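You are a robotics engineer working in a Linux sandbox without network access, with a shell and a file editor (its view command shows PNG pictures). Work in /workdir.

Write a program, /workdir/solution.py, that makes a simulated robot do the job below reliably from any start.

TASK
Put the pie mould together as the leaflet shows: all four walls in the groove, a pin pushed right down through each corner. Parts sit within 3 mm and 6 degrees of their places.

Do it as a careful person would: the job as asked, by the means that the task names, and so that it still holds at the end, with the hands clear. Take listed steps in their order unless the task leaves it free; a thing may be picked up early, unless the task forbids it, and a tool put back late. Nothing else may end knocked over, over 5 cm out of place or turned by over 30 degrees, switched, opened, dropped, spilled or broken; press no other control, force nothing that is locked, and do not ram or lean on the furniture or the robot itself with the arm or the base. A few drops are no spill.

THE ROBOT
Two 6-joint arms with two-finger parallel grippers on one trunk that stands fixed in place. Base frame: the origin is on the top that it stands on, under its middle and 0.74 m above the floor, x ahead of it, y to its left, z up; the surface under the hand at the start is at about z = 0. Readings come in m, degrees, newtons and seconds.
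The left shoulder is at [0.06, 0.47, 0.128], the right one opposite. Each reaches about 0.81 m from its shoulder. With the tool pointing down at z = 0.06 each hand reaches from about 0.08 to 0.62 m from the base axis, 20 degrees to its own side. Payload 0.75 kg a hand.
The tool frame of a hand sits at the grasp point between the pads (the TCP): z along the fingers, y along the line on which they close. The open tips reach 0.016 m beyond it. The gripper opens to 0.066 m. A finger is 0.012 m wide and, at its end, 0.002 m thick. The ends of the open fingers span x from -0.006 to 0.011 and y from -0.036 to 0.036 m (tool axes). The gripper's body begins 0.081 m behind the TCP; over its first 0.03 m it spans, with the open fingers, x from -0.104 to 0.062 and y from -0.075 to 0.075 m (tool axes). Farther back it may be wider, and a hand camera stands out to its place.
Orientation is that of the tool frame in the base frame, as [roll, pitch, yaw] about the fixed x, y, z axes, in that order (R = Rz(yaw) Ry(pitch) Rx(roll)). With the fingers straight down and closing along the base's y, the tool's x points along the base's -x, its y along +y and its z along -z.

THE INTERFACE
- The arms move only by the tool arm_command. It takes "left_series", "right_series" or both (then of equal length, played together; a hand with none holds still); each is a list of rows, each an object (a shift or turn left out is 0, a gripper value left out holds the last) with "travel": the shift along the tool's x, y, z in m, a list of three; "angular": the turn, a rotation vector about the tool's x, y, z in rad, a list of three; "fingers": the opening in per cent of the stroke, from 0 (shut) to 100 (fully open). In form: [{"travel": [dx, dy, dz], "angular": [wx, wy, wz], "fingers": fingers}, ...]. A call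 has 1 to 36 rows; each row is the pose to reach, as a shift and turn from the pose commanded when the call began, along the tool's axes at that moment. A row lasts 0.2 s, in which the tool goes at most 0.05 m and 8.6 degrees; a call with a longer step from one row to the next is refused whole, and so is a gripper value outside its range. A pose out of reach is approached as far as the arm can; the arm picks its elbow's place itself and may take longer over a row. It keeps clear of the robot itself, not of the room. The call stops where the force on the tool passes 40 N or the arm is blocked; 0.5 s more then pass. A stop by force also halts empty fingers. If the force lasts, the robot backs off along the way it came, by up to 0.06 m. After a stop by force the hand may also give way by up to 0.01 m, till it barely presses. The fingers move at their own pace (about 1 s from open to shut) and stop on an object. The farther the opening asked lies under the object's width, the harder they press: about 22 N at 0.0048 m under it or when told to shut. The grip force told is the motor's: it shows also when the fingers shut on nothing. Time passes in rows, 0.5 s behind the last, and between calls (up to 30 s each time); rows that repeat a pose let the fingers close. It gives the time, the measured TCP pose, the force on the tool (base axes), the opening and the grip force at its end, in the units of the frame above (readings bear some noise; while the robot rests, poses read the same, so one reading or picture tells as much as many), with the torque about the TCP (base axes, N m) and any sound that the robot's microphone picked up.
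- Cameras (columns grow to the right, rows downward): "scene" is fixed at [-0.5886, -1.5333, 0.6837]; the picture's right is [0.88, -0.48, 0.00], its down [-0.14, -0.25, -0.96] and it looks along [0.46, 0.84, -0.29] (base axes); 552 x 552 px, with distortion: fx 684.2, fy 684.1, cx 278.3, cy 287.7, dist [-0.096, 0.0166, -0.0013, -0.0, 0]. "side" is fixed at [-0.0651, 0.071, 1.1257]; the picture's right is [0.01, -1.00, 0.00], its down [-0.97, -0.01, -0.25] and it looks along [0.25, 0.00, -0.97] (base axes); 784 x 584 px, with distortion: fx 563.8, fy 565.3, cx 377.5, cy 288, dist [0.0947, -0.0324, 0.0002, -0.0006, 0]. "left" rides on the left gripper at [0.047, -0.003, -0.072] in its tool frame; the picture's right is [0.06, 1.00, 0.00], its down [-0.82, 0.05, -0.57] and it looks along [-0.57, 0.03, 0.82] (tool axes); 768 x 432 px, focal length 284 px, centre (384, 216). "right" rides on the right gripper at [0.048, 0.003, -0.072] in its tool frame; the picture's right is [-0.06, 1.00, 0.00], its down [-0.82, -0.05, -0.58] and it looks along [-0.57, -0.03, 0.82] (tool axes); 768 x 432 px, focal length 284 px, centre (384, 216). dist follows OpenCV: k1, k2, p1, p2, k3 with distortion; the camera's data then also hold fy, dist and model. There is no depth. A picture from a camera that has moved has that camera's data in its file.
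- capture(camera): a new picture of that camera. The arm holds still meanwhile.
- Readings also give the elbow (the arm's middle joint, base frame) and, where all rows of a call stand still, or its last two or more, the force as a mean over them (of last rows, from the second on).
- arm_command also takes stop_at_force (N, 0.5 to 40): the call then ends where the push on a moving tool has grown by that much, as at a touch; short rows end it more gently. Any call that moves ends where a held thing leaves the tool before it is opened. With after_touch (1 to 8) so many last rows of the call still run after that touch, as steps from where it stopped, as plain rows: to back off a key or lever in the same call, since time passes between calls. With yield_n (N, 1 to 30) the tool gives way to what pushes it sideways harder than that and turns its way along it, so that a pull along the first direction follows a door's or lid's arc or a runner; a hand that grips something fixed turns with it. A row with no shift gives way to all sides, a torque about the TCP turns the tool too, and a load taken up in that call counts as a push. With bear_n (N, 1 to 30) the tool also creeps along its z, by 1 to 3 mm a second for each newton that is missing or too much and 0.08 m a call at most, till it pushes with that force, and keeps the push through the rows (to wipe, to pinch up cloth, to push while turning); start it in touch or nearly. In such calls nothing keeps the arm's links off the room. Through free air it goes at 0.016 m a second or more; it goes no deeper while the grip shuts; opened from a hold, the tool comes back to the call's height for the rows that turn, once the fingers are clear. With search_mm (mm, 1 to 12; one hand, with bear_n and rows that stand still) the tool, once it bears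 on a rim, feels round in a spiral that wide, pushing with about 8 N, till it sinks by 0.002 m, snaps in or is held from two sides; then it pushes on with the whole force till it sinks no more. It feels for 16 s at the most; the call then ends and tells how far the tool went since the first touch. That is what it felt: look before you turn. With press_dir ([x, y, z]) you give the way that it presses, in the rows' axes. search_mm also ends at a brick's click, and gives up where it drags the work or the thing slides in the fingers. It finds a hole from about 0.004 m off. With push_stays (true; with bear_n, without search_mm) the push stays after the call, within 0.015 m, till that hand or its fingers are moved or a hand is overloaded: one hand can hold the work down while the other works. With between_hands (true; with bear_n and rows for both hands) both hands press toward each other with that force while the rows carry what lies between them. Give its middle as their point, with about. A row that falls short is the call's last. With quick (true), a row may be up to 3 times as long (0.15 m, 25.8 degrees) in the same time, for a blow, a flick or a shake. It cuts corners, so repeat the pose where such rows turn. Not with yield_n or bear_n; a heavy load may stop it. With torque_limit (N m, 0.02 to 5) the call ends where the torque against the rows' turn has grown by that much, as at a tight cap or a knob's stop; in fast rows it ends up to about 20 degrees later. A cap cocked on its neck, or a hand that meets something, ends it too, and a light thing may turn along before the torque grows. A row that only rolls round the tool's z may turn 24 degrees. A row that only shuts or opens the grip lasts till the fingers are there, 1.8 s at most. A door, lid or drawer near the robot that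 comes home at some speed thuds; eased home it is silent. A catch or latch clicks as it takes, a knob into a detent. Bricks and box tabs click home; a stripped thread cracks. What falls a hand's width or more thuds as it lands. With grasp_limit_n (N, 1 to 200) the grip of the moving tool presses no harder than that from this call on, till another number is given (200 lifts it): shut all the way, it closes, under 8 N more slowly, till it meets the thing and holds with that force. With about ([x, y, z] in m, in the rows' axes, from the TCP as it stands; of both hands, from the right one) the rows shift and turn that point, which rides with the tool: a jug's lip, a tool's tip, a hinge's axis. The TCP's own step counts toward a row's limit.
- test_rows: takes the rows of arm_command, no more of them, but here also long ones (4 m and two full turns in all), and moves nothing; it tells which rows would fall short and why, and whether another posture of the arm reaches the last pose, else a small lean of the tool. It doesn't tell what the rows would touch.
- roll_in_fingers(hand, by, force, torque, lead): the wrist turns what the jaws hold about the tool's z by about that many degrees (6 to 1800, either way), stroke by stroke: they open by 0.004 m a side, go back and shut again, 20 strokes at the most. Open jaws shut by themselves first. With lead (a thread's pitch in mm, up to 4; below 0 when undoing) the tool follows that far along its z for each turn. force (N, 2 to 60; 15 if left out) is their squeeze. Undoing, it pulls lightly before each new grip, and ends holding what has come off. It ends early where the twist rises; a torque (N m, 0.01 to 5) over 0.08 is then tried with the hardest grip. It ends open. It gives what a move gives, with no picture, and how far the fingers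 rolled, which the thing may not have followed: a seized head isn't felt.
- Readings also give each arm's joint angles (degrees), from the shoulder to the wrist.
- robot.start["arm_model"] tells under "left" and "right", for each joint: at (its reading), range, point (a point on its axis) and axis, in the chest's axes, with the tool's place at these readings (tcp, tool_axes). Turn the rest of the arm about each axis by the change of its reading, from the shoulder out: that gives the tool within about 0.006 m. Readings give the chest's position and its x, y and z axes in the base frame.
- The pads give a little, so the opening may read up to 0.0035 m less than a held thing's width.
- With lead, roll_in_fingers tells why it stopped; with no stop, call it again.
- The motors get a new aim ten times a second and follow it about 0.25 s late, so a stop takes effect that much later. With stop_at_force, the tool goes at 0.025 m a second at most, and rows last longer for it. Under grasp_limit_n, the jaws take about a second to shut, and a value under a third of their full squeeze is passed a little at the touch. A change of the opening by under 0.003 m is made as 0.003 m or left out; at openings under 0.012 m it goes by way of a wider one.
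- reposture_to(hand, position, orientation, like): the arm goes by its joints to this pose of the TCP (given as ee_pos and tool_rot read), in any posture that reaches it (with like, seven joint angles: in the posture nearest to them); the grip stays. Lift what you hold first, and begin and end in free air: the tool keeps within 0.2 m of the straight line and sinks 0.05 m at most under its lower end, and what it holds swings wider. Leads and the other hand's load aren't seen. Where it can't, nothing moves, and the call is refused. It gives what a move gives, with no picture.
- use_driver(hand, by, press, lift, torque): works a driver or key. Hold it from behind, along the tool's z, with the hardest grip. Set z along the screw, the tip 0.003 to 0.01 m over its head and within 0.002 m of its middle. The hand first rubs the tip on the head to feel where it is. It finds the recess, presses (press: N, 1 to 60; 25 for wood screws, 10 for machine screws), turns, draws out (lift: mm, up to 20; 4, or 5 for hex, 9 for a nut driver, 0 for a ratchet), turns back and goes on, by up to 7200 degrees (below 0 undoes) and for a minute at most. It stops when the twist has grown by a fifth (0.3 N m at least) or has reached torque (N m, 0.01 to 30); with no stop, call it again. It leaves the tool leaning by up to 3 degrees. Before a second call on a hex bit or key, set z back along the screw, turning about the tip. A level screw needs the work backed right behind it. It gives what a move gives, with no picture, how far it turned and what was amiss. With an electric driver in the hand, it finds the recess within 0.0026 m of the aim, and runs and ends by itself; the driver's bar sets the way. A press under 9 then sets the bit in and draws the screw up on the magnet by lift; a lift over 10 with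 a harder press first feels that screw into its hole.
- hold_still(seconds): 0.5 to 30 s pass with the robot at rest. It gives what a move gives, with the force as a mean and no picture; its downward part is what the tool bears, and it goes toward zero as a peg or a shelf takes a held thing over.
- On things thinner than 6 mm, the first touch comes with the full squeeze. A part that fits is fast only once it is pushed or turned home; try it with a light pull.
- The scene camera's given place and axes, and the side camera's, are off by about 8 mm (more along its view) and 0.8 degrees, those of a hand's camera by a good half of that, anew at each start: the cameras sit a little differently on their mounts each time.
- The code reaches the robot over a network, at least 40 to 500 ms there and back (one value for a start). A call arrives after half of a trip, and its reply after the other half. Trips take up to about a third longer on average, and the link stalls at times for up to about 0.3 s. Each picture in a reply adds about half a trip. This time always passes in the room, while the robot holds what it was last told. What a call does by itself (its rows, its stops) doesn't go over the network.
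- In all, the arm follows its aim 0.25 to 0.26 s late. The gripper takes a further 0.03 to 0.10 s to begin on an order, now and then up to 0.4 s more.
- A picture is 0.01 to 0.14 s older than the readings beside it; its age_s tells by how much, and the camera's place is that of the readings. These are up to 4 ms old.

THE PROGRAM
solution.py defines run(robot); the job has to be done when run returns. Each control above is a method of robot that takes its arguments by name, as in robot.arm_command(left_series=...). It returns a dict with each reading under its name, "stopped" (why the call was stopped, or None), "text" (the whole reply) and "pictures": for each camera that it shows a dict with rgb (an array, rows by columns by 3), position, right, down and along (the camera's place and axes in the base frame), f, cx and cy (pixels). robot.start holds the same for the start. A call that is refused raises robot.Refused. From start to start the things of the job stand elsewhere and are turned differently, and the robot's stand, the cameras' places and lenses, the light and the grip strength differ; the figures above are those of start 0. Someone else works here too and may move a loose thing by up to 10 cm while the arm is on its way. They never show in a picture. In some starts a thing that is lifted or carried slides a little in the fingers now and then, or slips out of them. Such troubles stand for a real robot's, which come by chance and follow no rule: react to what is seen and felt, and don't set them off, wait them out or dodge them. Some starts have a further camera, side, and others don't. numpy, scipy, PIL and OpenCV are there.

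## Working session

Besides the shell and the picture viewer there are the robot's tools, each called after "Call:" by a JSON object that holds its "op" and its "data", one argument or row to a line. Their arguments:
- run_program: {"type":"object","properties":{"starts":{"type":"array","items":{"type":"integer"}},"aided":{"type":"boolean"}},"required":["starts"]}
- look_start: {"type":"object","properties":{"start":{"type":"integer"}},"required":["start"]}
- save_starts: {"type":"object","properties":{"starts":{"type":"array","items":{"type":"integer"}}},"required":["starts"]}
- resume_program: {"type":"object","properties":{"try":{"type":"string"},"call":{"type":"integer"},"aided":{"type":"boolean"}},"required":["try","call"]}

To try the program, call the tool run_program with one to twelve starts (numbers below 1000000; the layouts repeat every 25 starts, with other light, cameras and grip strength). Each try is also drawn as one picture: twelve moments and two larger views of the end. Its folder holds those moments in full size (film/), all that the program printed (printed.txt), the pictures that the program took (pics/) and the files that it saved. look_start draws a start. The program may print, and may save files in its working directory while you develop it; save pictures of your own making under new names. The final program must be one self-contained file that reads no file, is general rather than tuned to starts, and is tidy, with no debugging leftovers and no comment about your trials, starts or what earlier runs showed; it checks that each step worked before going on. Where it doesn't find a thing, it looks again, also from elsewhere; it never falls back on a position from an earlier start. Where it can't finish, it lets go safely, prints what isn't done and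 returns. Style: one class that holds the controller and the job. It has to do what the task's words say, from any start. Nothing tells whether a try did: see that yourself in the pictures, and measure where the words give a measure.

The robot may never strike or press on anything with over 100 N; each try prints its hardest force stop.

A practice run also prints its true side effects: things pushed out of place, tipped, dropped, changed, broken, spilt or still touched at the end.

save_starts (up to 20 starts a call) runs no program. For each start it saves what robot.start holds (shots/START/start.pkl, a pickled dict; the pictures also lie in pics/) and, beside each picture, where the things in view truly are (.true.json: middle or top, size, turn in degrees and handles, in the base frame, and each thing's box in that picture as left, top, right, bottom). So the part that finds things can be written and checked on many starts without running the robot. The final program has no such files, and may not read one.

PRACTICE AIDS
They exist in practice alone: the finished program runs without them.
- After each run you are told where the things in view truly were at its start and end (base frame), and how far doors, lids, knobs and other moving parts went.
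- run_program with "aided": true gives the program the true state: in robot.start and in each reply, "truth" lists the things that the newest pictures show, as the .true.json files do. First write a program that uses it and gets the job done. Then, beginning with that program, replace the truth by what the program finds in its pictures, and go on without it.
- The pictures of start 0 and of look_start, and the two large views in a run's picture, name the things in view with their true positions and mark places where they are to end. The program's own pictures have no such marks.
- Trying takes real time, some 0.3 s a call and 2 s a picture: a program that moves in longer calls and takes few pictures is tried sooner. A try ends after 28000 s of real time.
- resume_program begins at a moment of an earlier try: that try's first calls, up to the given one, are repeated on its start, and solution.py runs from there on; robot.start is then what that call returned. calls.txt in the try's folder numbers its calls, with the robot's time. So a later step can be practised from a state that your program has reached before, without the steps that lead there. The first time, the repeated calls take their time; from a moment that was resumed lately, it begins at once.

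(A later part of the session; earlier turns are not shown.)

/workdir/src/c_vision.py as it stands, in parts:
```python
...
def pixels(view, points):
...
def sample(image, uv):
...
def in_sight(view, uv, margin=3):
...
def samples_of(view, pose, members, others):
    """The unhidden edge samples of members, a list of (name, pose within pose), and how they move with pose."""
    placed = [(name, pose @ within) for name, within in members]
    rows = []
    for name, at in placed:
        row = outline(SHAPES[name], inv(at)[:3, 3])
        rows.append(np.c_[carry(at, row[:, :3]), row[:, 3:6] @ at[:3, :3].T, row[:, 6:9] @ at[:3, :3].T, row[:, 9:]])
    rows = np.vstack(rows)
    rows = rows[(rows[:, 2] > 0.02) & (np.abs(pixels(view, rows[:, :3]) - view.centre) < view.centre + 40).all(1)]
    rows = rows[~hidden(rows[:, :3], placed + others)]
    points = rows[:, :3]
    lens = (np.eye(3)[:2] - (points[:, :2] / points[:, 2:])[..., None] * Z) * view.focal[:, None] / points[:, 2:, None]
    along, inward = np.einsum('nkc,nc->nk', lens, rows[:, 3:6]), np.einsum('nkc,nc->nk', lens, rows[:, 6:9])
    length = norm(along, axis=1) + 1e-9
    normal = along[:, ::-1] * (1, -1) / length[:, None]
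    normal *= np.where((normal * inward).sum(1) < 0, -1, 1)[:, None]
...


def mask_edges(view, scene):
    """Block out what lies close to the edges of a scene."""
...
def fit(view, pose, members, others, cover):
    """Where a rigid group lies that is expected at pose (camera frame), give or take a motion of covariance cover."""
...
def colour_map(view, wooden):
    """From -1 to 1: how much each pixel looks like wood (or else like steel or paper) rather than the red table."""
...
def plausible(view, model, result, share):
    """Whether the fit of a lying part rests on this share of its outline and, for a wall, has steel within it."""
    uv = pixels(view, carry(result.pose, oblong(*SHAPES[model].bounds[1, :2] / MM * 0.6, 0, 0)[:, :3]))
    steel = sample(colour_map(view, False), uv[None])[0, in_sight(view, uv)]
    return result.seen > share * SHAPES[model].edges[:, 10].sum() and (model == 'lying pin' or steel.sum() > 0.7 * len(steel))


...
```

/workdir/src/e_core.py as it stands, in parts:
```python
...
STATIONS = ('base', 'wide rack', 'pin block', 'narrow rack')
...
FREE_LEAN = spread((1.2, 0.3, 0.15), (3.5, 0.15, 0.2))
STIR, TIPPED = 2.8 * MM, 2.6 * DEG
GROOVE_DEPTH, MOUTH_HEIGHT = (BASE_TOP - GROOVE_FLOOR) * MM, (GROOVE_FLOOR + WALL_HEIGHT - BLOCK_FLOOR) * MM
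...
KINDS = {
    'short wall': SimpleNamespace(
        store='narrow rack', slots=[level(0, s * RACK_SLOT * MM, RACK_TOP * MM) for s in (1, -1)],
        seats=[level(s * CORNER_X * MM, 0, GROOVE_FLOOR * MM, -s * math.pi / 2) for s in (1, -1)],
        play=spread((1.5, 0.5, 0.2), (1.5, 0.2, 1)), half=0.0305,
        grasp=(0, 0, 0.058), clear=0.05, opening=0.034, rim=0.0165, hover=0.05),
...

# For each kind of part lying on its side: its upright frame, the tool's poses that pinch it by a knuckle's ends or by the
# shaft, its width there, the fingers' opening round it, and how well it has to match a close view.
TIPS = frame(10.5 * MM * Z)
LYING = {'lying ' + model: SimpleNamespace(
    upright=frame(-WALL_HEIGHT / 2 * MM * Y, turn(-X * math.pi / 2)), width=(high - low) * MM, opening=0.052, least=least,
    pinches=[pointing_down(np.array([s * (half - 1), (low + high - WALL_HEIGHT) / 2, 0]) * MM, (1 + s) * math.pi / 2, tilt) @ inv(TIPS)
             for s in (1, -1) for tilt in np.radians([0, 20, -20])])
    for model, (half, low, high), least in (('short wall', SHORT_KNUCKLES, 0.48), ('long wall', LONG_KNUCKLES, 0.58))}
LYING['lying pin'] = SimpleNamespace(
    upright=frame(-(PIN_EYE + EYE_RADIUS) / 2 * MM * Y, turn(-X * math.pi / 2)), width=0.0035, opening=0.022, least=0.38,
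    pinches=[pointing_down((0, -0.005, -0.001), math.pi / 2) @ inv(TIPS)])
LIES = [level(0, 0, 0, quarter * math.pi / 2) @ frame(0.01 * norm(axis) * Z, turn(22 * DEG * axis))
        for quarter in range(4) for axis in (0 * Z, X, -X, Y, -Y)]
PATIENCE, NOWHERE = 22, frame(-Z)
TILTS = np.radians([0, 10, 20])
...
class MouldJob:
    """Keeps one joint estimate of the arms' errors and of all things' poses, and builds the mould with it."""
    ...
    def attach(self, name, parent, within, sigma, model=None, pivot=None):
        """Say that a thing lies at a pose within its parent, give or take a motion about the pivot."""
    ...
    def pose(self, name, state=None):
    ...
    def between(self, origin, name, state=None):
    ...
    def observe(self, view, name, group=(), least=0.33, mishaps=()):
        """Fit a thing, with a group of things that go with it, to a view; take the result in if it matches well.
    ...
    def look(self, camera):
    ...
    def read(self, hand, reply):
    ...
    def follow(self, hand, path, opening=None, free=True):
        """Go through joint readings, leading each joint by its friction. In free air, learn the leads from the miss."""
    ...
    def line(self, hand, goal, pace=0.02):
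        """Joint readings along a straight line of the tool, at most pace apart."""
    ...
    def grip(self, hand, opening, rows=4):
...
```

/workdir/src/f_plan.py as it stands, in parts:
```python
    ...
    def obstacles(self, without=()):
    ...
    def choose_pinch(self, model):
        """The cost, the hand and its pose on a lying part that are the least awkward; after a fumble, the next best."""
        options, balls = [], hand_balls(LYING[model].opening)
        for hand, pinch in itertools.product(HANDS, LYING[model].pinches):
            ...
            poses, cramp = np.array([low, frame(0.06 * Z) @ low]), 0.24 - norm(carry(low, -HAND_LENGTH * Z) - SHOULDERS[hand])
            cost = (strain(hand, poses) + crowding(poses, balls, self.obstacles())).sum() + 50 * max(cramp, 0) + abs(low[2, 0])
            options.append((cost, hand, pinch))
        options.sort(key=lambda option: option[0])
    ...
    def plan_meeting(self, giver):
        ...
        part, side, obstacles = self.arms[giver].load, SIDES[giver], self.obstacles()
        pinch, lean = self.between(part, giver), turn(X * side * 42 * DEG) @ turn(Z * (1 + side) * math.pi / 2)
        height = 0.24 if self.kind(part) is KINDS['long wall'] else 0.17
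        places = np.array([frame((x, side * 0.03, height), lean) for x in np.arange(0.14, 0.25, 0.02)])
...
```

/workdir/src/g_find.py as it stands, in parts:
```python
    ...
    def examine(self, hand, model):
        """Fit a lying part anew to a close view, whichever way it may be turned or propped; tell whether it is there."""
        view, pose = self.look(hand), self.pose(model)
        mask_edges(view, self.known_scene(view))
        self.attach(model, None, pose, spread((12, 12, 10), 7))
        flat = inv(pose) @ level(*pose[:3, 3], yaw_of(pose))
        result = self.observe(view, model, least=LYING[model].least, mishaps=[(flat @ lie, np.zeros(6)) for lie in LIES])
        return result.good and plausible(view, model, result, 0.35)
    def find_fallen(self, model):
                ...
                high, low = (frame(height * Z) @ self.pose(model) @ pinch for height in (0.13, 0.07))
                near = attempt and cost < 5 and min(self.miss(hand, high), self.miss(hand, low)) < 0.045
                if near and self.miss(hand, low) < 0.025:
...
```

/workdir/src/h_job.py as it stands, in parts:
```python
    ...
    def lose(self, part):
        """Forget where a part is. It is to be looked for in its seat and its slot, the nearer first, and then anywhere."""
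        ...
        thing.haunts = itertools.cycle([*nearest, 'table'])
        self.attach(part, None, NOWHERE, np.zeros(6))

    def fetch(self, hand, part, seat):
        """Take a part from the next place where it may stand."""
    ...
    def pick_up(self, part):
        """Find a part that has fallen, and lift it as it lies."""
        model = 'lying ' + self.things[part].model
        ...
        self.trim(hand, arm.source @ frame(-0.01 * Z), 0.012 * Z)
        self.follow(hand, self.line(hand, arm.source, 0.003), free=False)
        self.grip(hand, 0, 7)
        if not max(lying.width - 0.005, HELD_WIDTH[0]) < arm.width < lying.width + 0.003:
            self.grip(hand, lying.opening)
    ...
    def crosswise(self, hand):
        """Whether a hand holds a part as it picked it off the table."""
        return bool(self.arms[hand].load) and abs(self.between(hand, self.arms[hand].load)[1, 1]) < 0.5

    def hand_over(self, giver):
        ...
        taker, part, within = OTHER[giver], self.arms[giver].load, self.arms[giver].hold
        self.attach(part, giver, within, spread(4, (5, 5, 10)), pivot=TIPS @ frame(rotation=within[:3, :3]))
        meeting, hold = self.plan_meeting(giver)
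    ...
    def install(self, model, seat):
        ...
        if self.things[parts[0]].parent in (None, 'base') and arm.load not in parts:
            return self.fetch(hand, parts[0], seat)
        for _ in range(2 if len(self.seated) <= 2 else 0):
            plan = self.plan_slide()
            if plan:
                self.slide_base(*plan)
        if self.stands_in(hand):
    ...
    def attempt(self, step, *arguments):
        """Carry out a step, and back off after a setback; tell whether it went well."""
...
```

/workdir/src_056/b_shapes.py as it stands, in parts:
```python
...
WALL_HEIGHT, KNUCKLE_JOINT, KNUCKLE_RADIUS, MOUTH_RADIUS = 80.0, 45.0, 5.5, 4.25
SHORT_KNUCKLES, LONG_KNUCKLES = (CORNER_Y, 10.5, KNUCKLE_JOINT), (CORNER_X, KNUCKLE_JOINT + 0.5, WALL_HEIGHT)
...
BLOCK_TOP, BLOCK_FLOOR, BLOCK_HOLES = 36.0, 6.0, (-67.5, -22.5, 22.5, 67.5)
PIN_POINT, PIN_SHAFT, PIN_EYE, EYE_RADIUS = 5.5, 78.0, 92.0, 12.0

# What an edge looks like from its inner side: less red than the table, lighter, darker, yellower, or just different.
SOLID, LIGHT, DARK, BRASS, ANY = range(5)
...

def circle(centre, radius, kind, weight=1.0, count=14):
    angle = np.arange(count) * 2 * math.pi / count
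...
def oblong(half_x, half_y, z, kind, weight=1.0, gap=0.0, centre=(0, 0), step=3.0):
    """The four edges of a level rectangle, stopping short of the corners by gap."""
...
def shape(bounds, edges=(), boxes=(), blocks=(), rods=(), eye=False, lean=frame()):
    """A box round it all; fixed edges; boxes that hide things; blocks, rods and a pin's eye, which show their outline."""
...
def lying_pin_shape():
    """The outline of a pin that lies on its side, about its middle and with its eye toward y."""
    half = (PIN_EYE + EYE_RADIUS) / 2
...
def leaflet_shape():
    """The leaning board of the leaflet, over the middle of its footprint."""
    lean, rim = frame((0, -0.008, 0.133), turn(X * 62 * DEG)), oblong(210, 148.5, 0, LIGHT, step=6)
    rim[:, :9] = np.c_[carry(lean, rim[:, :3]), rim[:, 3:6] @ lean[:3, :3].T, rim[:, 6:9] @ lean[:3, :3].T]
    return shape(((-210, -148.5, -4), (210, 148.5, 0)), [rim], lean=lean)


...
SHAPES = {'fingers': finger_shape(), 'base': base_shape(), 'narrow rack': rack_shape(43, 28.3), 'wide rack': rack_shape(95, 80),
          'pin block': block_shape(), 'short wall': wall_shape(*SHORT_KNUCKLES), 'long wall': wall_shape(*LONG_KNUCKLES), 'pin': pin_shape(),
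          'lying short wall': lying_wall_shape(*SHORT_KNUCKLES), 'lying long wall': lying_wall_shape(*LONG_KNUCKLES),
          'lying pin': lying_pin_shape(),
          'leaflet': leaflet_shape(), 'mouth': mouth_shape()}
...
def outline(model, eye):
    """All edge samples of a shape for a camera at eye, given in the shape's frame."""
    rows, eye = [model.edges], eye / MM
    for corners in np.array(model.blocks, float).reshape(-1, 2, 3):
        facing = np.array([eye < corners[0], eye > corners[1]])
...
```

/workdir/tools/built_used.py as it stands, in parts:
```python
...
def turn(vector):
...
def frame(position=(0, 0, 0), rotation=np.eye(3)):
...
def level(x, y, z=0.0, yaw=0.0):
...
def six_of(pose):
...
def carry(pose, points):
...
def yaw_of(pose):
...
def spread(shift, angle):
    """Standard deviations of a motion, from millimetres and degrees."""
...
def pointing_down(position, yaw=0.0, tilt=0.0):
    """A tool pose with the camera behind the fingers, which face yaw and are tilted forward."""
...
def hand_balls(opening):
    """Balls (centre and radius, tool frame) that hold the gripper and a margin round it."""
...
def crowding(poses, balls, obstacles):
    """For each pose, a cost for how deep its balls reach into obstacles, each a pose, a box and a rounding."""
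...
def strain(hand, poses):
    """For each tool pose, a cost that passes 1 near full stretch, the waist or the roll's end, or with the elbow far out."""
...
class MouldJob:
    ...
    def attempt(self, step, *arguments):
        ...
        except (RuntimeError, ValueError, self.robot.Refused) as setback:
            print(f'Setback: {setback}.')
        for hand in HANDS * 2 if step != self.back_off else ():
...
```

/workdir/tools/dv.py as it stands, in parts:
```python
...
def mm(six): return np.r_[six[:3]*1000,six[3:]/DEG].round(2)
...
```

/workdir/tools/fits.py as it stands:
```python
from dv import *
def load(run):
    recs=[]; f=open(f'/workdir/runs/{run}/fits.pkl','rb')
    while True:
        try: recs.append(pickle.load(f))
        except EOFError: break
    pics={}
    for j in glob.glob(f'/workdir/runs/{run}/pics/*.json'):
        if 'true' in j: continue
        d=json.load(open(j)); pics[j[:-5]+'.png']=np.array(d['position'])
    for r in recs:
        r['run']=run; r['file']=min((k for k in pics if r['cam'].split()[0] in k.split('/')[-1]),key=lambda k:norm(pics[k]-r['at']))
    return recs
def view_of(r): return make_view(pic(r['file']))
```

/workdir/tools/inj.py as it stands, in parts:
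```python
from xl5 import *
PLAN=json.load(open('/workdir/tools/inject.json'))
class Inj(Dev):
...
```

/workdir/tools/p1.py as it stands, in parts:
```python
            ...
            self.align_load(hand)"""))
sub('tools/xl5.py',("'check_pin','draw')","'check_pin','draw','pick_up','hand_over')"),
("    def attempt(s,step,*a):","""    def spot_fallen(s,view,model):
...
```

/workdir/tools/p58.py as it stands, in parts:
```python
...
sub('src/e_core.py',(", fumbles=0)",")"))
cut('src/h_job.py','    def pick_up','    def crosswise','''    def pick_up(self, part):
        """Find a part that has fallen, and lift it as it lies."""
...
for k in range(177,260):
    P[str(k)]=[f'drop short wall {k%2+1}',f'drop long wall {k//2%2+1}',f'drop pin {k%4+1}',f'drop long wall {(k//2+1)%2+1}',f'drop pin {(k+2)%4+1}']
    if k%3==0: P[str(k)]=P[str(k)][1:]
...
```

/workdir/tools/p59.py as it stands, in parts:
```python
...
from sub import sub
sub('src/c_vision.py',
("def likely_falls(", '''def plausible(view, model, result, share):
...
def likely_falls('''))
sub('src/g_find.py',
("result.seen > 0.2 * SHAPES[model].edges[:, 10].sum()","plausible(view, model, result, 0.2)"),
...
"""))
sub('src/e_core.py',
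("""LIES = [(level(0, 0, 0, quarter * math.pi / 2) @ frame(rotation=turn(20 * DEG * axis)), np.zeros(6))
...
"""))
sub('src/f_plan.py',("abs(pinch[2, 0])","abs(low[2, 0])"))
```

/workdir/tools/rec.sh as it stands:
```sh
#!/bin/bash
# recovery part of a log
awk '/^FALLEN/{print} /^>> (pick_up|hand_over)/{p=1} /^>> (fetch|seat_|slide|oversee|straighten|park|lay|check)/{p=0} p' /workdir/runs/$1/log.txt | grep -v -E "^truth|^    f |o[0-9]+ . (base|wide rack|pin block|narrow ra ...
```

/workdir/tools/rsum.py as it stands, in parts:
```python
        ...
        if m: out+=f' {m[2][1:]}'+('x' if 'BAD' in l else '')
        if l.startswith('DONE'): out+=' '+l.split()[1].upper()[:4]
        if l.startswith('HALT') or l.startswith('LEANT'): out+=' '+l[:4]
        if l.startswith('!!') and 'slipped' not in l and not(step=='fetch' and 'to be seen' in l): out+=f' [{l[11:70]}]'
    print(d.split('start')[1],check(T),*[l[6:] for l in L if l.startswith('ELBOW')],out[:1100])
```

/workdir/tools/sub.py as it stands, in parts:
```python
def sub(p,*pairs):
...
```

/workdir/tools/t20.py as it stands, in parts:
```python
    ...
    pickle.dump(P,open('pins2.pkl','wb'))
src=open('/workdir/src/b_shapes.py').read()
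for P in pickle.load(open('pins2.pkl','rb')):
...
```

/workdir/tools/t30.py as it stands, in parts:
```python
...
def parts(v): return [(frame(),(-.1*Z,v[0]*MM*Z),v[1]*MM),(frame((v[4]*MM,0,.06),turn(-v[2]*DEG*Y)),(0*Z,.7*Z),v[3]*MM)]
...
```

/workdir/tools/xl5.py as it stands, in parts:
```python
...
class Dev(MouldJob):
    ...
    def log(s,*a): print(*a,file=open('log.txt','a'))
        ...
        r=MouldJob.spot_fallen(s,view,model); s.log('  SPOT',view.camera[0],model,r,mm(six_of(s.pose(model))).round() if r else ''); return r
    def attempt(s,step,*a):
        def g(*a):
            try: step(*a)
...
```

```bash
cd /workdir/tools && for r in 178 179 180; do echo == $r; bash rec.sh 058_start$r | awk '/^FALLEN.*corne/{n++; c=0} n{c++; if(c<16)print}' | grep -v MISHAP | sed 's/lying //; s/|x|.*d//' | cut -c1-110 | head -34; done; grep -E "^!!|^>> (seat|straighten|put_back|slide|pick|hand)" ../runs/058_start179/log.txt | sed -n '20,48p' | cut -c1-70 | paste -sd';'
```

```text
== 178
FALLEN [('corne', [0.15, 0.078, 0.021], 99.0, 83)]
>> pick_up pin 1 #258
 SPOT s pin True [ 151. 86. 13. -1. 1. -173.]
 o67 l pin m 0.35 n 96  [-2.6 4.6 5.8 0.6 -0.1 1.7] BAD
 SPOT l pin True [156. 60. 14. -1. 0. 7.]
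 o69 r pin m 0.29 n 96  [ 0.1 12.6 8.2 2.6 -0.4 2. ] BAD
 SPOT r pin True [ 17. -229. 12. 0. 4. -167.]
HALT #270 None ['right hand out of reach, approached as far as the arm can: row 18 (row 18: joint 6 at its end
 o71 r pin m 0.24 n 96  [-4.7 2.2 -3.6 0.4 0.1 0.3] BAD
 SPOT l pin False 
 SPOT r pin True [ 77. -225. 17. -0. 2. -167.]
 o74 r pin m 0.33 n 93  [-5.1 -6.4 -8.5 -0.3 -0.3 0.4] BAD
 SPOT s pin True [ 151. 86. 14. -1. 1. -172.]
 o76 l pin m 0.38 n 96  [-2. 3.9 6.3 -0.2 0.2 1.3] 
 o77 l pin m 0.37 n 96  [-0.1 -0.6 2.4 -1.7 -0. -0. ] BAD
FALLEN [('corne', [0.15, 0.078, 0.021], 99.0, 83), ('corne', [0.304, 0.006, 0.004], 31.0, 87)]
>> pick_up pin 3 #439
 SPOT s pin True [ 305. 8. 11. -0. 0. -150.]
 o128 l pin m 0.51 n 96  [-2.4 -0.6 -0.5 -3.3 5.8 -0.2] 
 o129 l pin m 0.55 n 96  [-0. -1.1 2.9 -0.3 3.9 0.1] 
 o130 l pin m 0.52 n 73  [ 0. -1.4 4.9 -1.5 0.3 -0.4] 
 o131 l pin m 0.62 n 67  [-0.3 -0.7 2.6 -0.6 -1.1 -0.5] 
 o132 r pin m 0.51 n 96  [-0.8 1.2 -2.4 -2.3 -0.5 0.2] 
 SPOT l pin True [153. 72. 14. -0. 0. 8.]
 o134 r pin m 0.48 n 67  [ 1.6 11. 17.9 21.8 -0.3 1.6] 
 o135 r pin m 0.68 n 45  [ -1. 1. 7.2 1.1 67.7 166.7] 
 o136 l pin m 0.65 n 49  [ -0.2 8.4 7.6 -0.3 -69.4 -165.8] 
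== 179
FALLEN [('corne', [0.279, 0.239, 0.009], 176.0, 98)]
>> pick_up pin 2 #1231
 SPOT s pin True [287. 232. 12. 0. -0. -7.]
 o352 l pin m 0.51 n 95  [ 2.9 2. 16. -21.1 1. 2. ] 
 o353 l pin m 0.46 n 94  [ 1.1 1. 0.7 -0. -0.7 0.5] 
 o354 l pin m 0.55 n 96  [-0.3 2.2 -3.7 1.7 0.4 -0.1] 
 o355 l pin m 0.54 n 96  [-0.3 0.3 -1.5 1. 0.3 0.1] 
 trim [-0.1 0.2 0.1 -1.2 0. 0.2]
 grip l (0, 7) 0.0 [-2.1 1.8 0.5]
 grip l (0.022,) 0.0221 [-1. 0.7 -0.2]
!! SETBACK the fingers missed pin 2 #1245
FALLEN [('corne', [0.279, 0.24, 0.009], 176.0, 98), ('corne', [0.311, 0.299, 0.005], 153.0, 87)]
>> pick_up pin 4 #1330
 SPOT s pin False 
 SPOT l pin True [320. 298. 10. 2. 7. 152.]
 o384 l pin m 0.44 n 92  [-3.2 -3.6 1.4 0.6 0.1 1.2] 
 o385 l pin m 0.49 n 96  [ -0.7 0.6 7.6 -11.4 -20.8 3.1] 
 o386 l pin m 0.53 n 56  [-2.2 -1.6 4. 1.2 0.9 -1.3] 
 o387 l pin m 0.50 n 96  [-1.8 3.3 -8.3 3.3 0.8 -1.3] 
 o388 l pin m 0.49 n 96  [-0.5 0.2 -2.2 0.4 -1.2 -0.3] 
 trim [ 0. -0.2 0.7 -0.4 -1.2 0.2]
 grip l (0, 7) 0.0 [-0.1 -0.4 4.5]
 grip l (0.022,) 0.0214 [-0.8 0.1 5.9]
!! SETBACK the fingers missed pin 4 #1348
>> pick_up pin 2 #1365
== 180
FALLEN [('corne', [0.252, 0.186, 0.004], 8.0, 87)]
>> pick_up pin 1 #384
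 SPOT s pin False 
 SPOT l pin True [249. 183. 8. 1. 0. 8.]
 o96 l pin m 0.43 n 96  [-1.2 1.3 -5.5 0.2 1.3 -0.6] 
 o97 l pin m 0.42 n 96  [-0.3 1.7 -4.7 1.9 1.4 -0.1] 
 o98 l pin m 0.44 n 96  [ 0.1 0.1 -2. 3. 1.8 0.2] 
 o99 l pin m 0.42 n 94  [-0.1 1.7 -4.6 1.1 0.9 -0. ] 
 o100 l pin m 0.43 n 92  [ 0.1 1.1 -3.5 1.7 0.9 -0.1] 
 SPOT r pin True [ 195. -306. 14. 4. 0. 10.]
 o102 r pin m 0.62 n 53  [ -0.7 -18.3 4. -42. 4.7 174.9] 
 o103 r pin m 0.54 n 50  [ -6.5 -0.2 15.6 22.2 -25.2 2.3] 
 o104 r pin m 0.15 n 83  [-1.9 -8.1 -2.5 -1.3 -0.1 4.7] BAD
FALLEN [('corne', [0.252, 0.187, 0.004], 8.0, 87), ('corne', [0.243, 0.171, 0.008], -156.0, 97)]
>> pick_up pin 3 #615
 SPOT s pin False 
 SPOT l pin True [245. 192. 10. 7. 2. 8.]
 o180 l pin m 0.38 n 86  [ 1.3 -6.7 -10.6 -4.6 1.5 -1.6] 
 o181 l pin m 0.43 n 95  [ 0.4 2. -5.4 0.7 0.5 -0.2] 
 o182 l pin m 0.42 n 96  [-0. 1. -4.2 2.2 1. 0.3] 
 o183 l pin m 0.40 n 96  [ 0.1 1.1 -3.1 1.9 1. -0. ] 
 o184 l pin m 0.39 n 94  [-0. 1. -2.8 1.9 0.4 0.2] 
 SPOT r pin True [308. 173. 12. 1. -1. -38.]
 o186 l pin m 0.03 n 94  [ 6.1 3.1 1.5 0.5 -0.1 -2.4] BAD
 SPOT l pin True [240. 181. 15. 3. -0. 18.]
 o188 l pin m 0.45 n 91  [ -5.6 -10.3 -10.4 -5.2 -2.4 5.2] 
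 o189 l pin m 0.50 n 93  [-0.5 2.2 -4.3 -0.9 -2.6 0.2] 
HALT #647 None ['right hand out of reach, approached as far as the arm can: row 20 (row 20: the arm is stretch
>> pick_up long wall 1 #252;!! SETBACK no lying long wall is to be seen within reach #316;!! SETBACK long wall 2 has slipped out of the fingers #338;!! SETBACK the wide rack is not where it was #344;!! SETBACK long wall 2 is not to be seen in the base #355;>> pick_up long wall 2 #358;!! SETBACK no lying long wall is to be seen within reach #408;!! SETBACK the wide rack is not where it was #415;!! SETBACK long wall 2 is not to be seen in the base #427;!! SETBACK long wall 1 is not to be seen in the base #434;!! SETBACK long wall 1 is not to be seen in the wide rack #441;>> pick_up long wall 1 #444;>> hand_over left #477;>> seat_wall right long wall 1 #505;!! SETBACK long wall 1 does not go down into the groove #529;>> seat_wall right long wall 1 #536;!! SETBACK long wall 1 does not go down into the groove #565;>> put_back right #572;>> pick_up long wall 2 #589;>> seat_wall right long wall 2 #603;!! SETBACK the right hand does not reach its place #609;>> hand_over right #610;>> seat_wall left long wall 2 #633;!! SETBACK the base is not where it was #651;>> seat_wall left long wall 2 #658;!! SETBACK the base is not where it was #681;>> seat_wall left long wall 2 #689;!! SETBACK the base is not where it was #711;>> seat_wall left long wall 2 #719
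```

```bash
cd /workdir/runs && for d in 0[0-4]*_start* 05[0-4]*_start*; do if ! grep -qs "INJECT \(drop\|fumble\)" $d/log.txt; then grep -hs "slipped out" $d/printed.txt | sed "s/Setback: //; s/ has slipped.*//" | paste -sd, | sed "/^$/d; s/^/$d /"; fi; done | paste -sd';'; ls -d 0[2-4]*_start* 05[0-4]*_start* | wc -l
```

```text
021_start57 pin 3;021_start58 short wall 2;025_start60 pin 3;026_start60 pin 3;027_start64 short wall 1 0.052 0; short wall 2 0.052 2; long wall 1;028_start67 short wall 1;028_start70 short wall 1;031_start60 short wall 2,long wall 2;031_start71 long wall 1;032_start70 short wall 2;036_start79 short wall 2,short wall 2;040_start103 short wall 1;040_start105 long wall 1,pin 4;040_start96 short wall 1;042_start112 pin 1,pin 1;042_start116 long wall 2;042_start118 short wall 1;043_start112 pin 1;045_start116 long wall 2,pin 2;047_start125 pin 2;049_start135 short wall 2,long wall 2;049_start146 pin 1;050_start146 pin 1;052_start147 long wall 2;052_start153 long wall 1;054_start167 short wall 2
173
```

```bash
cd /workdir/runs && for r in 058_start179 058_start178 055_start170; do grep -B3 "grip . (0, 7)" $r/log.txt | grep -v trim | tail -6 | sed 's/  */ /g' | cut -c1-110; done
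```

```text
 f l 6 err [ 0.2 1.6 0.9 0.2 -0.1 0.4] [ 0. -0.6 0.9] 0.0216 z 0.020 e 136 
 grip l (0, 7) 0.0 [ 0.6 -0.7 3.8]
--
 f l 3 err [-0.3 0.2 -0.1 -0.1 0.1 0.1] [-0.2 -1.6 0.6] 0.0227 z 0.037 e 129 
 f l 6 err [1.2 1.3 0.1 0.1 0. 0. ] [-0.9 0.1 1.2] 0.0227 z 0.025 e 130 
 grip l (0, 7) 0.0 [-0.4 -0.3 0.9]
 f l 3 err [-0.3 0.2 0.1 0. 0.1 -0.3] [ 1.1 -1.4 -0.5] 0.0221 z 0.037 e 69 
 f l 5 err [ 0.4 0.3 -0.3 0.1 0. 0.1] [-1.3 3.8 0.5] 0.0221 z 0.028 e 69 
 grip l (0, 7) 0.0 [ 0.5 -0.5 0.2]
 f l 5 err [ 0.5 2.2 -0. 0.3 0.3 0.3] [ 0.3 -0.2 1.4] 0.0521 z 0.021 e 111 
 grip l (0, 7) 0.0338 [ 0.3 -0.1 5.6]
--
 f r 3 err [-0.9 -0.4 -0.4 -0.1 0.2 -0.1] [0.7 1.8 2. ] 0.0217 z 0.034 e 81 
 f r 5 err [ 0.3 -2. 3.1 -0.3 0.1 -0.2] [-1. -1.1 12.9] 0.022 z 0.031 e 81 
 grip r (0, 7) 0.0027 [-1.5 0.7 10.9]
```

```bash
cd /workdir && cat > tools/p60.py <<'EOF'
import sys; sys.path.insert(0,'/workdir/tools')
from sub import sub
sub('src/e_core.py',
("LONG_KNUCKLES, 0.58)","LONG_KNUCKLES, 0.52)"),
("""opening=0.022, least=0.38,
    pinches=[pointing_down((0, -0.005, -0.001), math.pi / 2) @ inv(TIPS)])""",
"""opening=0.02, least=0.36,
    pinches=[frame(rotation=turn(Y * roll)) @ pointing_down((0, -0.005, -0.001), math.pi / 2, tilt) @ inv(TIPS)
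             for roll in np.radians(np.arange(-36, 37, 12)) for tilt in np.radians([0, 20])])"""))
sub('src/f_plan.py',
("""            cost = (strain(hand, poses) + crowding(poses, balls, self.obstacles())).sum() + 50 * max(cramp, 0) + abs(low[2, 0])
""","""            cost = (strain(hand, poses) + crowding(poses, balls, obstacles)).sum() + 50 * max(cramp, 0) + low[2, :2] ** 2 @ (3, 15)
"""),
("options, balls = [], hand_balls(LYING[model].opening)","options, balls, obstacles = [], hand_balls(LYING[model].opening), self.obstacles()"))
sub('src/g_find.py',("cost < 5 and","cost < 7 and"))
sub('src/h_job.py',
("""        self.follow(hand, self.line(hand, arm.source, 0.003), free=False)
        self.grip(hand, 0, 7)
""","""        unloaded = arm.force[2]
        for depth in np.arange(-0.003, 0.013, 0.003):
            if arm.force[2] < unloaded + TOUCH:
                self.follow(hand, self.line(hand, arm.source @ frame(depth * Z), 0.003), free=False)
        self.grip(hand, 0, 7)
"""),
('''"""Find a part that has fallen, and lift it as it lies."""''','''"""Find a part that has fallen, feel down round it to what it rests on, and lift it as it lies."""'''),
("abs(self.between(hand, self.arms[hand].load)[1, 1]) < 0.5","self.between(hand, self.arms[hand].load)[2, 2] > -0.6"),
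("""            self.attach(part, None, NOWHERE, np.zeros(6))
            thing.misses += 1
""","""            if not thing.haunts:
                self.lose(part)
            self.attach(part, None, NOWHERE, np.zeros(6))
            thing.misses += 1
"""),
("""            self.fetch(hand, parts[0], seat)
        arm.tries += 1
""","""            self.fetch(hand, parts[0], seat)
        if not arm.load or self.crosswise(hand):
            return
        arm.tries += 1
"""),
("spread(4, (5, 5, 10))","spread(5, (5, 5, 10))"))
sub('src/e_core.py',("STIR, TIPPED = 2.8 * MM, 2.6 * DEG","STIR, TIPPED, TOUCH = 2.8 * MM, 2.6 * DEG, 6.0"))
sub('tools/xl5.py',("    def attempt(s,step,*a):\n        def g","    def choose_pinch(s,model):\n        r=MouldJob.choose_pinch(s,model); s.log(f'  PINCH {r[0]:.1f} {r[1]}',(s.pose(model)@r[2])[2,:2].round(2),mm(six_of(s.pose(model)))[:3].round()); return r\n    def attempt(s,step,*a):\n        def g"))
sub('tools/rsum.py',("        if l.startswith('DONE')","        if 'PINCH' in l: out+=f'/{float(l.split()[1]):.0f}{l.split()[2][0]}'\n        if l.startswith('DONE')"),("if l.startswith('!!') and 'slipped' not in l and","if l.startswith('!!') and ('slipped' not in l or step in('pick_up','hand_over')) and"))
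import json
P=json.load(open('tools/inject.json'))
for k in range(181,260):
    P[str(k)]=[f'drop pin {k%4+1}',f'drop pin {(k+2)%4+1}']
    if k%2==0: P[str(k)]+=[f'drop short wall {k//2%2+1}',f'drop long wall {k//4%2+1}']
json.dump(P,open('tools/inject.json','w'))
EOF
python tools/p60.py && cd tools && python -c "from inj import *"
```

```text
(no output)
```

Call:
{"op": "run_program", "data": {
  "starts": [181,182],
  "aided": true
}}

```text
start 181: the program ran to its end; ended at 1718 s after 722 calls; force stops 0; side effects: none; picture: runs/059_start181/film.png
truly, at the start (base frame, m): mould base middle [0.22, -0.022, 0.007], turned -34.0 degrees; short mould wall middle [0.085, 0.186, 0.052], turned 111.0 degrees; long mould wall middle [0.119, -0.235, 0.052], turned 123.0 degrees; short mould wall middle [0.029, 0.164, 0.052], turned 111.0 degrees; long mould wall middle [0.069, -0.268, 0.052], turned 123.0 degrees; corner pin middle [0.223, 0.236, 0.058], turned 82.0 degrees; corner pin middle [0.232, 0.28, 0.058], turned 82.0 degrees; corner pin middle [0.238, 0.325, 0.058], turned 82.0 degrees; corner pin middle [0.244, 0.372, 0.058], turned 82.0 degrees; pin block middle [0.234, 0.304, 0.018], turned 82.0 degrees; wide rack middle [0.094, -0.251, 0.015], turned 123.0 degrees; narrow rack middle [0.057, 0.175, 0.015], turned 111.0 degrees
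truly, at the end (base frame, m): mould base middle [0.176, 0.037, 0.007], turned -41.0 degrees; short mould wall middle [0.245, -0.023, 0.044], turned -131.0 degrees; long mould wall middle [0.201, 0.065, 0.044], turned 139.0 degrees; short mould wall middle [0.107, 0.098, 0.044], turned 49.0 degrees; long mould wall middle [0.152, 0.009, 0.044], turned -42.0 degrees; corner pin middle [0.084, 0.07, 0.058], turned 137.0 degrees; corner pin middle [0.221, -0.051, 0.058], turned 138.0 degrees; corner pin middle [0.271, 0.004, 0.058], turned 138.0 degrees; corner pin middle [0.167, 0.22, 0.007], turned 160.0 degrees; pin block middle [0.232, 0.306, 0.018], turned 83.0 degrees; narrow rack middle [0.06, 0.177, 0.015], turned 111.0 degrees; leaflet middle [-0.17, 0.133, 0.133], turned 89.0 degrees; wide rack middle [0.089, -0.255, 0.015], turned 123.0 degrees
EXIT cut short

start 182: the program ran to its end; ended at 658 s after 221 calls; force stops 0; side effects: pm end is still touched; picture: runs/059_start182/film.png
truly, at the start (base frame, m): mould base middle [0.219, 0.001, 0.007], turned 167.0 degrees; short mould wall middle [0.05, 0.167, 0.052], turned 86.0 degrees; long mould wall middle [0.057, -0.182, 0.052], turned 90.0 degrees; short mould wall middle [-0.01, 0.171, 0.052], turned 86.0 degrees; long mould wall middle [-0.003, -0.182, 0.052], turned 90.0 degrees; corner pin middle [0.297, 0.144, 0.058], turned 110.0 degrees; corner pin middle [0.284, 0.187, 0.058], turned 110.0 degrees; corner pin middle [0.269, 0.229, 0.058], turned 110.0 degrees; corner pin middle [0.252, 0.274, 0.058], turned 110.0 degrees; pin block middle [0.275, 0.209, 0.018], turned 110.0 degrees; wide rack middle [0.027, -0.182, 0.015], turned 90.0 degrees; narrow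 rack middle [0.02, 0.169, 0.015], turned 86.0 degrees
truly, at the end (base frame, m): mould base middle [0.191, 0.06, 0.007], turned 109.0 degrees; short mould wall middle [0.064, -0.029, 0.03], turned -176.0 degrees; long mould wall middle [0.057, -0.182, 0.052], turned 90.0 degrees; short mould wall middle [0.16, 0.15, 0.044], turned 19.0 degrees; long mould wall middle [-0.003, -0.182, 0.052], turned 90.0 degrees; corner pin middle [0.297, 0.144, 0.058], turned 110.0 degrees; corner pin middle [0.284, 0.187, 0.058], turned 110.0 degrees; corner pin middle [0.269, 0.229, 0.058], turned 110.0 degrees; corner pin middle [0.252, 0.274, 0.058], turned 110.0 degrees; pin block middle [0.275, 0.209, 0.018], turned 110.0 degrees; narrow rack middle [0.022, 0.169, 0.015], turned 86.0 degrees
EXIT cut short
```

```bash
cd /workdir/tools && python rsum.py 059 | sed 's/no lying \(.*\) is to be seen within reach/none/' | cut -c1-520; grep -E "^!!|^FALLEN" ../runs/059_start182/log.txt | cut -c1-100
```

```text
181 FAIL n8 ['corne[-127  132    7] yaw21 tilt83'] 113.5/21/83 0.616  [the base is not where it was #18] slide strai strai strai strai
   corne 0.307 0.127 0.004 31.0 87: s+/0l .58/0l .59/0l .57 .57 PICK HAND
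   corne 0.189 0.202 0.004 -126.0 87: s+/4l .55/3l .61/2l .63 .60 [pin 4 has slipped out of the fingers #542] s+/2r .28x l+/0l .35x r- l- r- s+/2r .28x l+/0l .28x r- l+/3l .27x r+/0l .39/0l .32x s+/2r .28x l+/0l .44/0l .35x [none #615] s+/2r .28x l+/0l .37/0l .35x r- l- r- s+/2r .27x l+/0l .37/0l .70/1l .62/0l .72/1l .49 r- l+/3l .38/0l .72/1l .63/0l .65/1l .51 r+/0l .41/0l .32x s+/2r .28x l+/0l .37/0l .37/0l .30x [what lies there is not pin 4 #717]
182 FAIL n8 ['short[-43 149  30] yaw15 tilt104', 'long [-185  205   52] yaw19 tilt0', 'short[95  0 44] yaw0 tilt6'] 279.7/19/104 0.617 
   short 0.06 -0.027 0.032 -176.0 105: s- l- r- l- r- s- l- r+/2r .46x l- r- s- l- [none #218]
FALLEN [('short', [0.06, -0.027, 0.032], -176.0, 105)]
!! SETBACK short wall 2 has slipped out of the fingers #79
!! SETBACK short wall 2 is not to be seen in the base #85
!! SETBACK short wall 2 is not to be seen in the narrow rack #91
!! SETBACK no lying short wall is to be seen within reach #126
!! SETBACK short wall 2 is not to be seen in the base #131
!! SETBACK short wall 2 is not to be seen in the narrow rack #137
!! SETBACK no lying short wall is to be seen within reach #170
!! SETBACK short wall 2 is not to be seen in the base #175
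!! SETBACK short wall 2 is not to be seen in the narrow rack #182
!! SETBACK no lying short wall is to be seen within reach #218
```

```bash
cd /workdir/tools && bash rec.sh 059_start181 | awk '/^FALLEN/{n++} n==2' | grep -E "lying pin m|grip|PINCH" | sed 's/lying //; s/|x|.*d//' | sed -n '1,16p;38,50p' | cut -c1-90; grep -B7 "grip . (0, 7)" ../runs/059_start181/log.txt | tail -7 | sed 's/  */ /g'
```

```text
 PINCH 3.5 left [-0.32 0.22] [186. 200. 10.]
 o154 l pin m 0.55 n 70  [-0.3 -0.8 1.2 -3.3 -1.2 2. ] 
 PINCH 3.2 left [-0.27 0.2 ] [186. 201. 12.]
 o155 l pin m 0.61 n 75  [ 1.1 -1.5 2.7 -1.6 1.3 0.4] 
 PINCH 2.5 left [-0.24 0.22] [184. 201. 14.]
 o156 l pin m 0.63 n 96  [ 0.1 2.5 -3.8 1.4 1.2 0.7] 
 o157 l pin m 0.60 n 96  [ 0.4 0.3 -0.6 0.2 -0.3 0.3] 
 grip l (0, 7) 0.0027 [-2.9 -1.8 9.4]
 grip l (0.02,) 0.0201 [-0.2 -0.1 0. ]
 PINCH 1.7 right [-0.04 0.02] [ 90. -220. 12.]
 o163 r pin m 0.28 n 96  [10.9 0.4 -4.1 0.2 1. 3.2] BAD
 PINCH 0.1 left [0. 0.01] [163. 219. 10.]
 o165 l pin m 0.35 n 92  [-0.3 0.2 -3.3 0.9 0.2 2.8] BAD
 PINCH 1.7 right [-0.04 0.02] [ 90. -219. 12.]
 o170 r pin m 0.28 n 96  [11.2 0.5 -5.3 0.2 1.2 2.9] BAD
 PINCH 0.1 left [-0. 0.] [158. 220. 12.]
 PINCH 0.1 left [-0.01 0. ] [158. 220. 9.]
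 o199 l pin m 0.37 n 93  [ 1.7 -6.5 16. 0.3 -33.7 -176.8] 
 PINCH 0.5 left [-0.36 -0. ] [165. 219. 25.]
 o200 l pin m 0.70 n 40  [ 0.7 3.3 9.2 -0.3 65.6 166.8] 
 PINCH 1.1 left [-0.37 0. ] [164. 219. 34.]
 o201 l pin m 0.62 n 38  [ 0.9 2.6 8.5 -0.6 66.9 166.7] 
 PINCH 0.5 left [-0.37 0. ] [165. 219. 43.]
 o202 l pin m 0.72 n 37  [ 0.6 1.2 7.4 -0.4 67.1 166.6] 
 PINCH 1.2 left [-0.37 -0.19] [164. 219. 50.]
 o203 l pin m 0.49 n 38  [ -3.1 2. 8. -0.6 67.3 166.4] 
 PINCH 3.1 left [-0. -0.] [176. 214. 12.]
 o206 l pin m 0.38 n 92  [ -0. 8.9 14. -0.5 -35.3 -173.9] 
 PINCH 0.5 left [-0.39 -0.01] [168. 217. 26.]
 f l 3 err [ 0.8 0.4 0.1 -0. -0.2 -0.2] [ 0.1 -2.8 -1.2] 0.0201 z 0.031 e 134 
 f l 3 err [ 0.2 -0.5 -0.4 -0.3 -0. -0.1] [ 0.2 -2.4 -1.5] 0.0201 z 0.030 e 134 
 trim [ 0.3 -0.1 -0.8 -0.4 0. -0.1]
 f l 5 err [-1.1 3.6 -0.6 0.5 0. -0.1] [-0.3 0.3 1.3] 0.0198 z 0.024 e 135 
 f l 4 err [-0.7 -1.6 1.8 0. -0. 0.2] [-0.2 2.1 0.8] 0.0201 z 0.023 e 134 
 f l 4 err [-1.8 -1.2 3.3 -0.2 0.1 -0.3] [-4. 1.6 16.5] 0.0195 z 0.022 e 134 
 grip l (0, 7) 0.0027 [-2.9 -1.8 9.4]
```

```bash
cd /workdir/tools && cat > t_v.py <<'EOF'
from fits import *
ims=[]
for run,ns in (('059_start181',(163,165,199,156)),('058_start180',(97,)),('058_start178',(67,))):
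    R={r['n']:r for r in load(run) if r['name']=='lying pin'}
    for n in ns:
        r=R[n]; v=view_of(r); u=(pixels(v,r['result'][:3,3])*2).astype(int); im=cv2.imread(f'/workdir/runs/{run}/o{n:03d}.jpg')
        ims.append(cv2.getRectSubPix(im,(320,320),(float(u[0]),float(u[1]))))
cv2.imwrite('/workdir/view/m.png',np.vstack([np.hstack(ims[:3]),np.hstack(ims[3:])]))
EOF
python t_v.py
```

```text
(no output)
```

View /workdir/view/m.png

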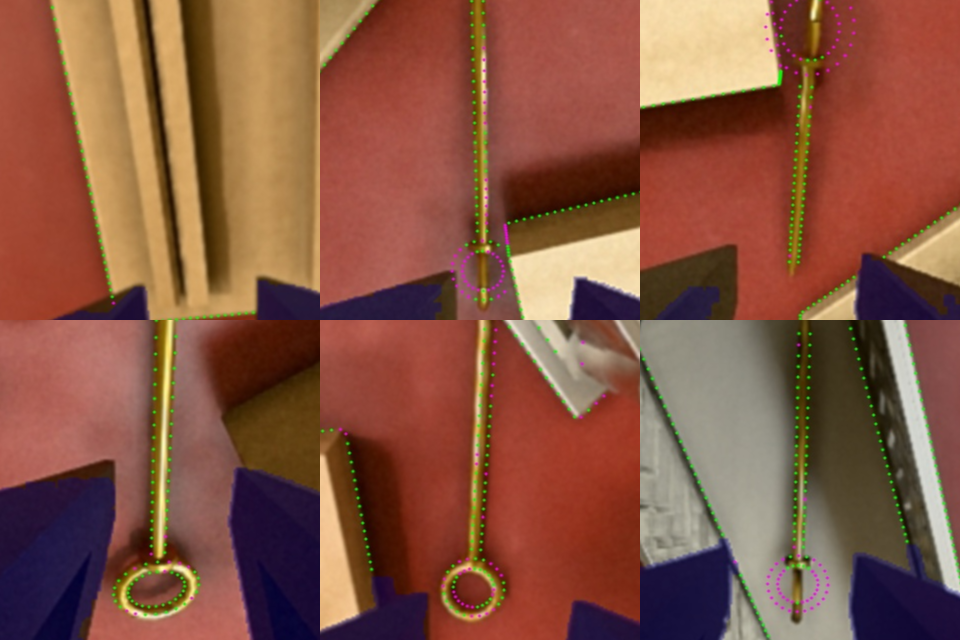

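```bash
cd /workdir && cat > tools/p61.py <<'EOF'
import sys; sys.path.insert(0,'/workdir/tools')
from sub import sub
sub('src/b_shapes.py',
("def circle(",'''def moved(pose, rows):
    """Edge samples carried into another frame."""
    return np.c_[carry(pose, rows[:, :3]), rows[:, 3:6] @ pose[:3, :3].T, rows[:, 6:9] @ pose[:3, :3].T, rows[:, 9:]]


def circle('''),
("""    lean, rim = frame((0, -0.008, 0.133), turn(X * 62 * DEG)), oblong(210, 148.5, 0, LIGHT, step=6)
    rim[:, :9] = np.c_[carry(lean, rim[:, :3]), rim[:, 3:6] @ lean[:3, :3].T, rim[:, 6:9] @ lean[:3, :3].T]
    return shape(((-210, -148.5, -4), (210, 148.5, 0)), [rim], lean=lean)
""","""    lean = frame((0, -0.008, 0.133), turn(X * 62 * DEG))
    return shape(((-210, -148.5, -4), (210, 148.5, 0)), [moved(lean, oblong(210, 148.5, 0, LIGHT, step=6))], lean=lean)
"""),
('''"""The outline of a pin that lies on its side, about its middle and with its eye toward y."""''','''"""The rough outline of a pin that lies on its side, about its middle and with its eye toward y."""'''),
("PIN_POINT, PIN_SHAFT, PIN_EYE, EYE_RADIUS = 5.5, 78.0, 92.0, 12.0\n","PIN_POINT, PIN_SHAFT, PIN_EYE, EYE_RADIUS = 5.5, 78.0, 92.0, 12.0\nLAID_WALL, LAID_PIN = (frame(-height / 2 * MM * Y, turn(-X * math.pi / 2)) for height in (WALL_HEIGHT, PIN_EYE + EYE_RADIUS))\n"),
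("""    rows, eye = [model.edges], eye / MM
""","""    if model is SHAPES['lying pin']:
        return moved(LAID_PIN, outline(SHAPES['pin'], carry(inv(LAID_PIN), eye)))
    rows, eye = [model.edges], eye / MM
"""))
sub('src/c_vision.py',
("""    rows = []
    for name, at in placed:
        row = outline(SHAPES[name], inv(at)[:3, 3])
        rows.append(np.c_[carry(at, row[:, :3]), row[:, 3:6] @ at[:3, :3].T, row[:, 6:9] @ at[:3, :3].T, row[:, 9:]])
    rows = np.vstack(rows)
""","""    rows = np.vstack([moved(at, outline(SHAPES[name], inv(at)[:3, 3])) for name, at in placed])
"""))
s=open('src/e_core.py').read(); i=s.index('# For each kind of part lying on its side'); j=s.index('PATIENCE, NOWHERE')
open('src/e_core.py','w').write(s[:i]+'''# For each kind of part lying on its side: its upright frame, the ways it may be turned and propped, the tool's poses that
# pinch it by a knuckle's ends or by the shaft, its width there, the fingers' opening round it, and the least match from close by.
TIPS = frame(10.5 * MM * Z)
LYING = {'lying ' + model: SimpleNamespace(
    upright=LAID_WALL, width=(high - low) * MM, opening=0.052, least=least,
    lies=[level(0, 0, 0, quarter * math.pi / 2) @ frame(0.01 * norm(axis) * Z, turn(22 * DEG * axis))
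          for quarter in range(4) for axis in (0 * Z, X, -X, Y, -Y)],
    pinches=[pointing_down(np.array([s * (half - 1), (low + high - WALL_HEIGHT) / 2, 0]) * MM, (1 + s) * math.pi / 2, tilt) @ inv(TIPS)
             for s in (1, -1) for tilt in np.radians([0, 20, -20])])
    for model, (half, low, high), least in (('short wall', SHORT_KNUCKLES, 0.48), ('long wall', LONG_KNUCKLES, 0.52))}
LYING['lying pin'] = SimpleNamespace(
    upright=LAID_PIN, width=0.0035, opening=0.02, least=0.38,
    lies=[way @ frame(rotation=turn(Y * roll)) for way in (frame(), HALF_TURN) for roll in np.radians([-60, -25, 0, 25, 60, 90])],
    pinches=[frame(rotation=turn(Y * roll)) @ pointing_down((0, 0.007, -0.001), math.pi / 2, tilt) @ inv(TIPS)
             for roll in np.radians(np.arange(-120, 121, 10)) for tilt in np.radians([0, 20])])
'''+s[j:])
sub('src/g_find.py',
("yaw_of(pose))\n        result = self.observe(view, model, least=LYING[model].least, mishaps=[(flat @ lie, np.zeros(6)) for lie in LIES])",
 "math.atan2(-pose[0, 1], pose[1, 1]))\n        result = self.observe(view, model, least=lying.least, mishaps=[(flat @ lie, np.zeros(6)) for lie in lying.lies])"),
("view, pose = self.look(hand), self.pose(model)","view, pose, lying = self.look(hand), self.pose(model), LYING[model]"))
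sub('src/f_plan.py',
("""        pinch, lean = self.between(part, giver), turn(X * side * 42 * DEG) @ turn(Z * (1 + side) * math.pi / 2)
""","""        pinch = self.between(part, giver)
        lean = turn(X * side * 42 * DEG) @ turn(Z * ((1 + side) * math.pi / 2 + math.atan2(*pinch[:2, 2])))
"""))
EOF
python tools/p61.py && cd tools && cat > t_ex2.py <<'EOF'
import sys,re
from fits import *
for run,ns in (('059_start181',(163,165,170,172,199,154,155,156)),('058_start180',(96,97,102,188)),('058_start178',(67,69,71,74,76,128,129,132)),('058_start179',(352,353,384,385)),('055_start170',(134,135))):
    R={r['n']:r for r in load(run) if r['name']=='lying pin'}; out=[]
    for n in ns:
        if n not in R: continue
        r=R[n]; v=view_of(r); cam=v.pose; W=cam@r['pose']
        mask_edges(v,[(m,p) for m,p in r['others'] if m in (*STATIONS,*KINDS)])
        P=inv(cam)@level(*W[:3,3],math.atan2(-W[0,1],W[1,1])); C=np.diag(spread((12,12,10),7)**2)
        b=max((fit(v,P@s,r['members'],[],C) for s in LYING['lying pin'].lies),key=lambda x:x.score); B=cam@b.pose
        out.append(f"o{n} {r['match']:.2f}>{b.match:.2f} n{b.seen:.0f} z{B[2,3]*1000:.0f} y{math.atan2(-B[0,1],B[1,1])/DEG:.0f} r{math.acos(B[2,2])/DEG:.0f}")
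    print(run[-3:],' | '.join(out))
EOF
python t_ex2.py
```

```text
181 o163 0.28>0.43 n111 z-4 y26 r88 | o165 0.35>0.63 n112 z13 y-114 r91 | o170 0.28>0.43 n111 z-6 y26 r89 | o172 0.28>0.55 n115 z9 y-115 r90 | o199 0.37>0.58 n116 z10 y-114 r91 | o154 0.55>0.58 n64 z15 y-130 r1 | o155 0.61>0.62 n68 z17 y-130 r1 | o156 0.63>0.61 n105 z11 y-130 r3
180 o96 0.43>0.42 n104 z5 y5 r22 | o97 0.42>0.39 n104 z2 y5 r2 | o102 0.62>0.49 n115 z-4 y-169 r92 | o188 0.45>0.36 n101 z14 y3 r24
178 o67 0.35>0.59 n111 z18 y-168 r87 | o69 0.29>0.63 n114 z15 y-176 r96 | o71 0.24>0.40 n114 z-5 y9 r94 | o74 0.33>0.49 n110 z-4 y-171 r91 | o76 0.38>0.63 n112 z24 y-168 r88 | o128 0.51>0.52 n104 z10 y-149 r24 | o129 0.55>0.54 n104 z10 y-149 r22 | o132 0.51>0.54 n104 z14 y-155 r25
179 o352 0.51>0.51 n96 z15 y-4 r3 | o353 0.46>0.47 n103 z15 y-5 r6 | o384 0.44>0.41 n100 z8 y-27 r93 | o385 0.49>0.56 n105 z15 y154 r29
170 o134 0.51>0.50 n89 z13 y21 r1 | o135 0.43>0.46 n88 z10 y22 r24
```

```bash
cd /workdir && cat > tools/p62.py <<'EOF'
import sys; sys.path.insert(0,'/workdir/tools')
from sub import sub
sub('src/c_vision.py',
("rests on this share of its outline and, for a wall, has steel within it.","rests on this share of its outline, and shows a wall as steel or a pin off wood."),
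("""    steel = sample(colour_map(view, False), uv[None])[0, in_sight(view, uv)]
    return result.seen > share * SHAPES[model].edges[:, 10].sum() and (model == 'lying pin' or steel.sum() > 0.7 * len(steel))
""","""    pin = model == 'lying pin'
    colour = sample(colour_map(view, pin), uv[None])[0, in_sight(view, uv)]
    return result.seen > share * SHAPES[model].edges[:, 10].sum() and (colour.sum() > 0.7 * len(colour)) != pin
"""))
EOF
python tools/p62.py && cd tools && sed -i 's|r{math.acos(B\[2,2\])/DEG:.0f}")|{plausible(v,r["name"],b,.35)}")|; s|n{b.seen:.0f} z{B\[2,3\]\*1000:.0f} y{math.atan2(-B\[0,1\],B\[1,1\])/DEG:.0f} ||' t_ex2.py && sed -i "s|plausible(v,r\[\"name\"\]|plausible(v,r['name']|" t_ex2.py && python t_ex2.py | sed 's/0\.[0-9]*>//g'
```

```text
181 o163 0.43 False | o165 0.63 False | o170 0.43 False | o172 0.55 False | o199 0.58 False | o154 0.58 True | o155 0.62 True | o156 0.61 True
180 o96 0.42 True | o97 0.39 True | o102 0.49 False | o188 0.36 True
178 o67 0.59 False | o69 0.63 False | o71 0.40 False | o74 0.49 False | o76 0.63 False | o128 0.52 True | o129 0.54 True | o132 0.54 True
179 o352 0.51 True | o353 0.47 True | o384 0.41 True | o385 0.56 True
170 o134 0.50 False | o135 0.46 False
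```

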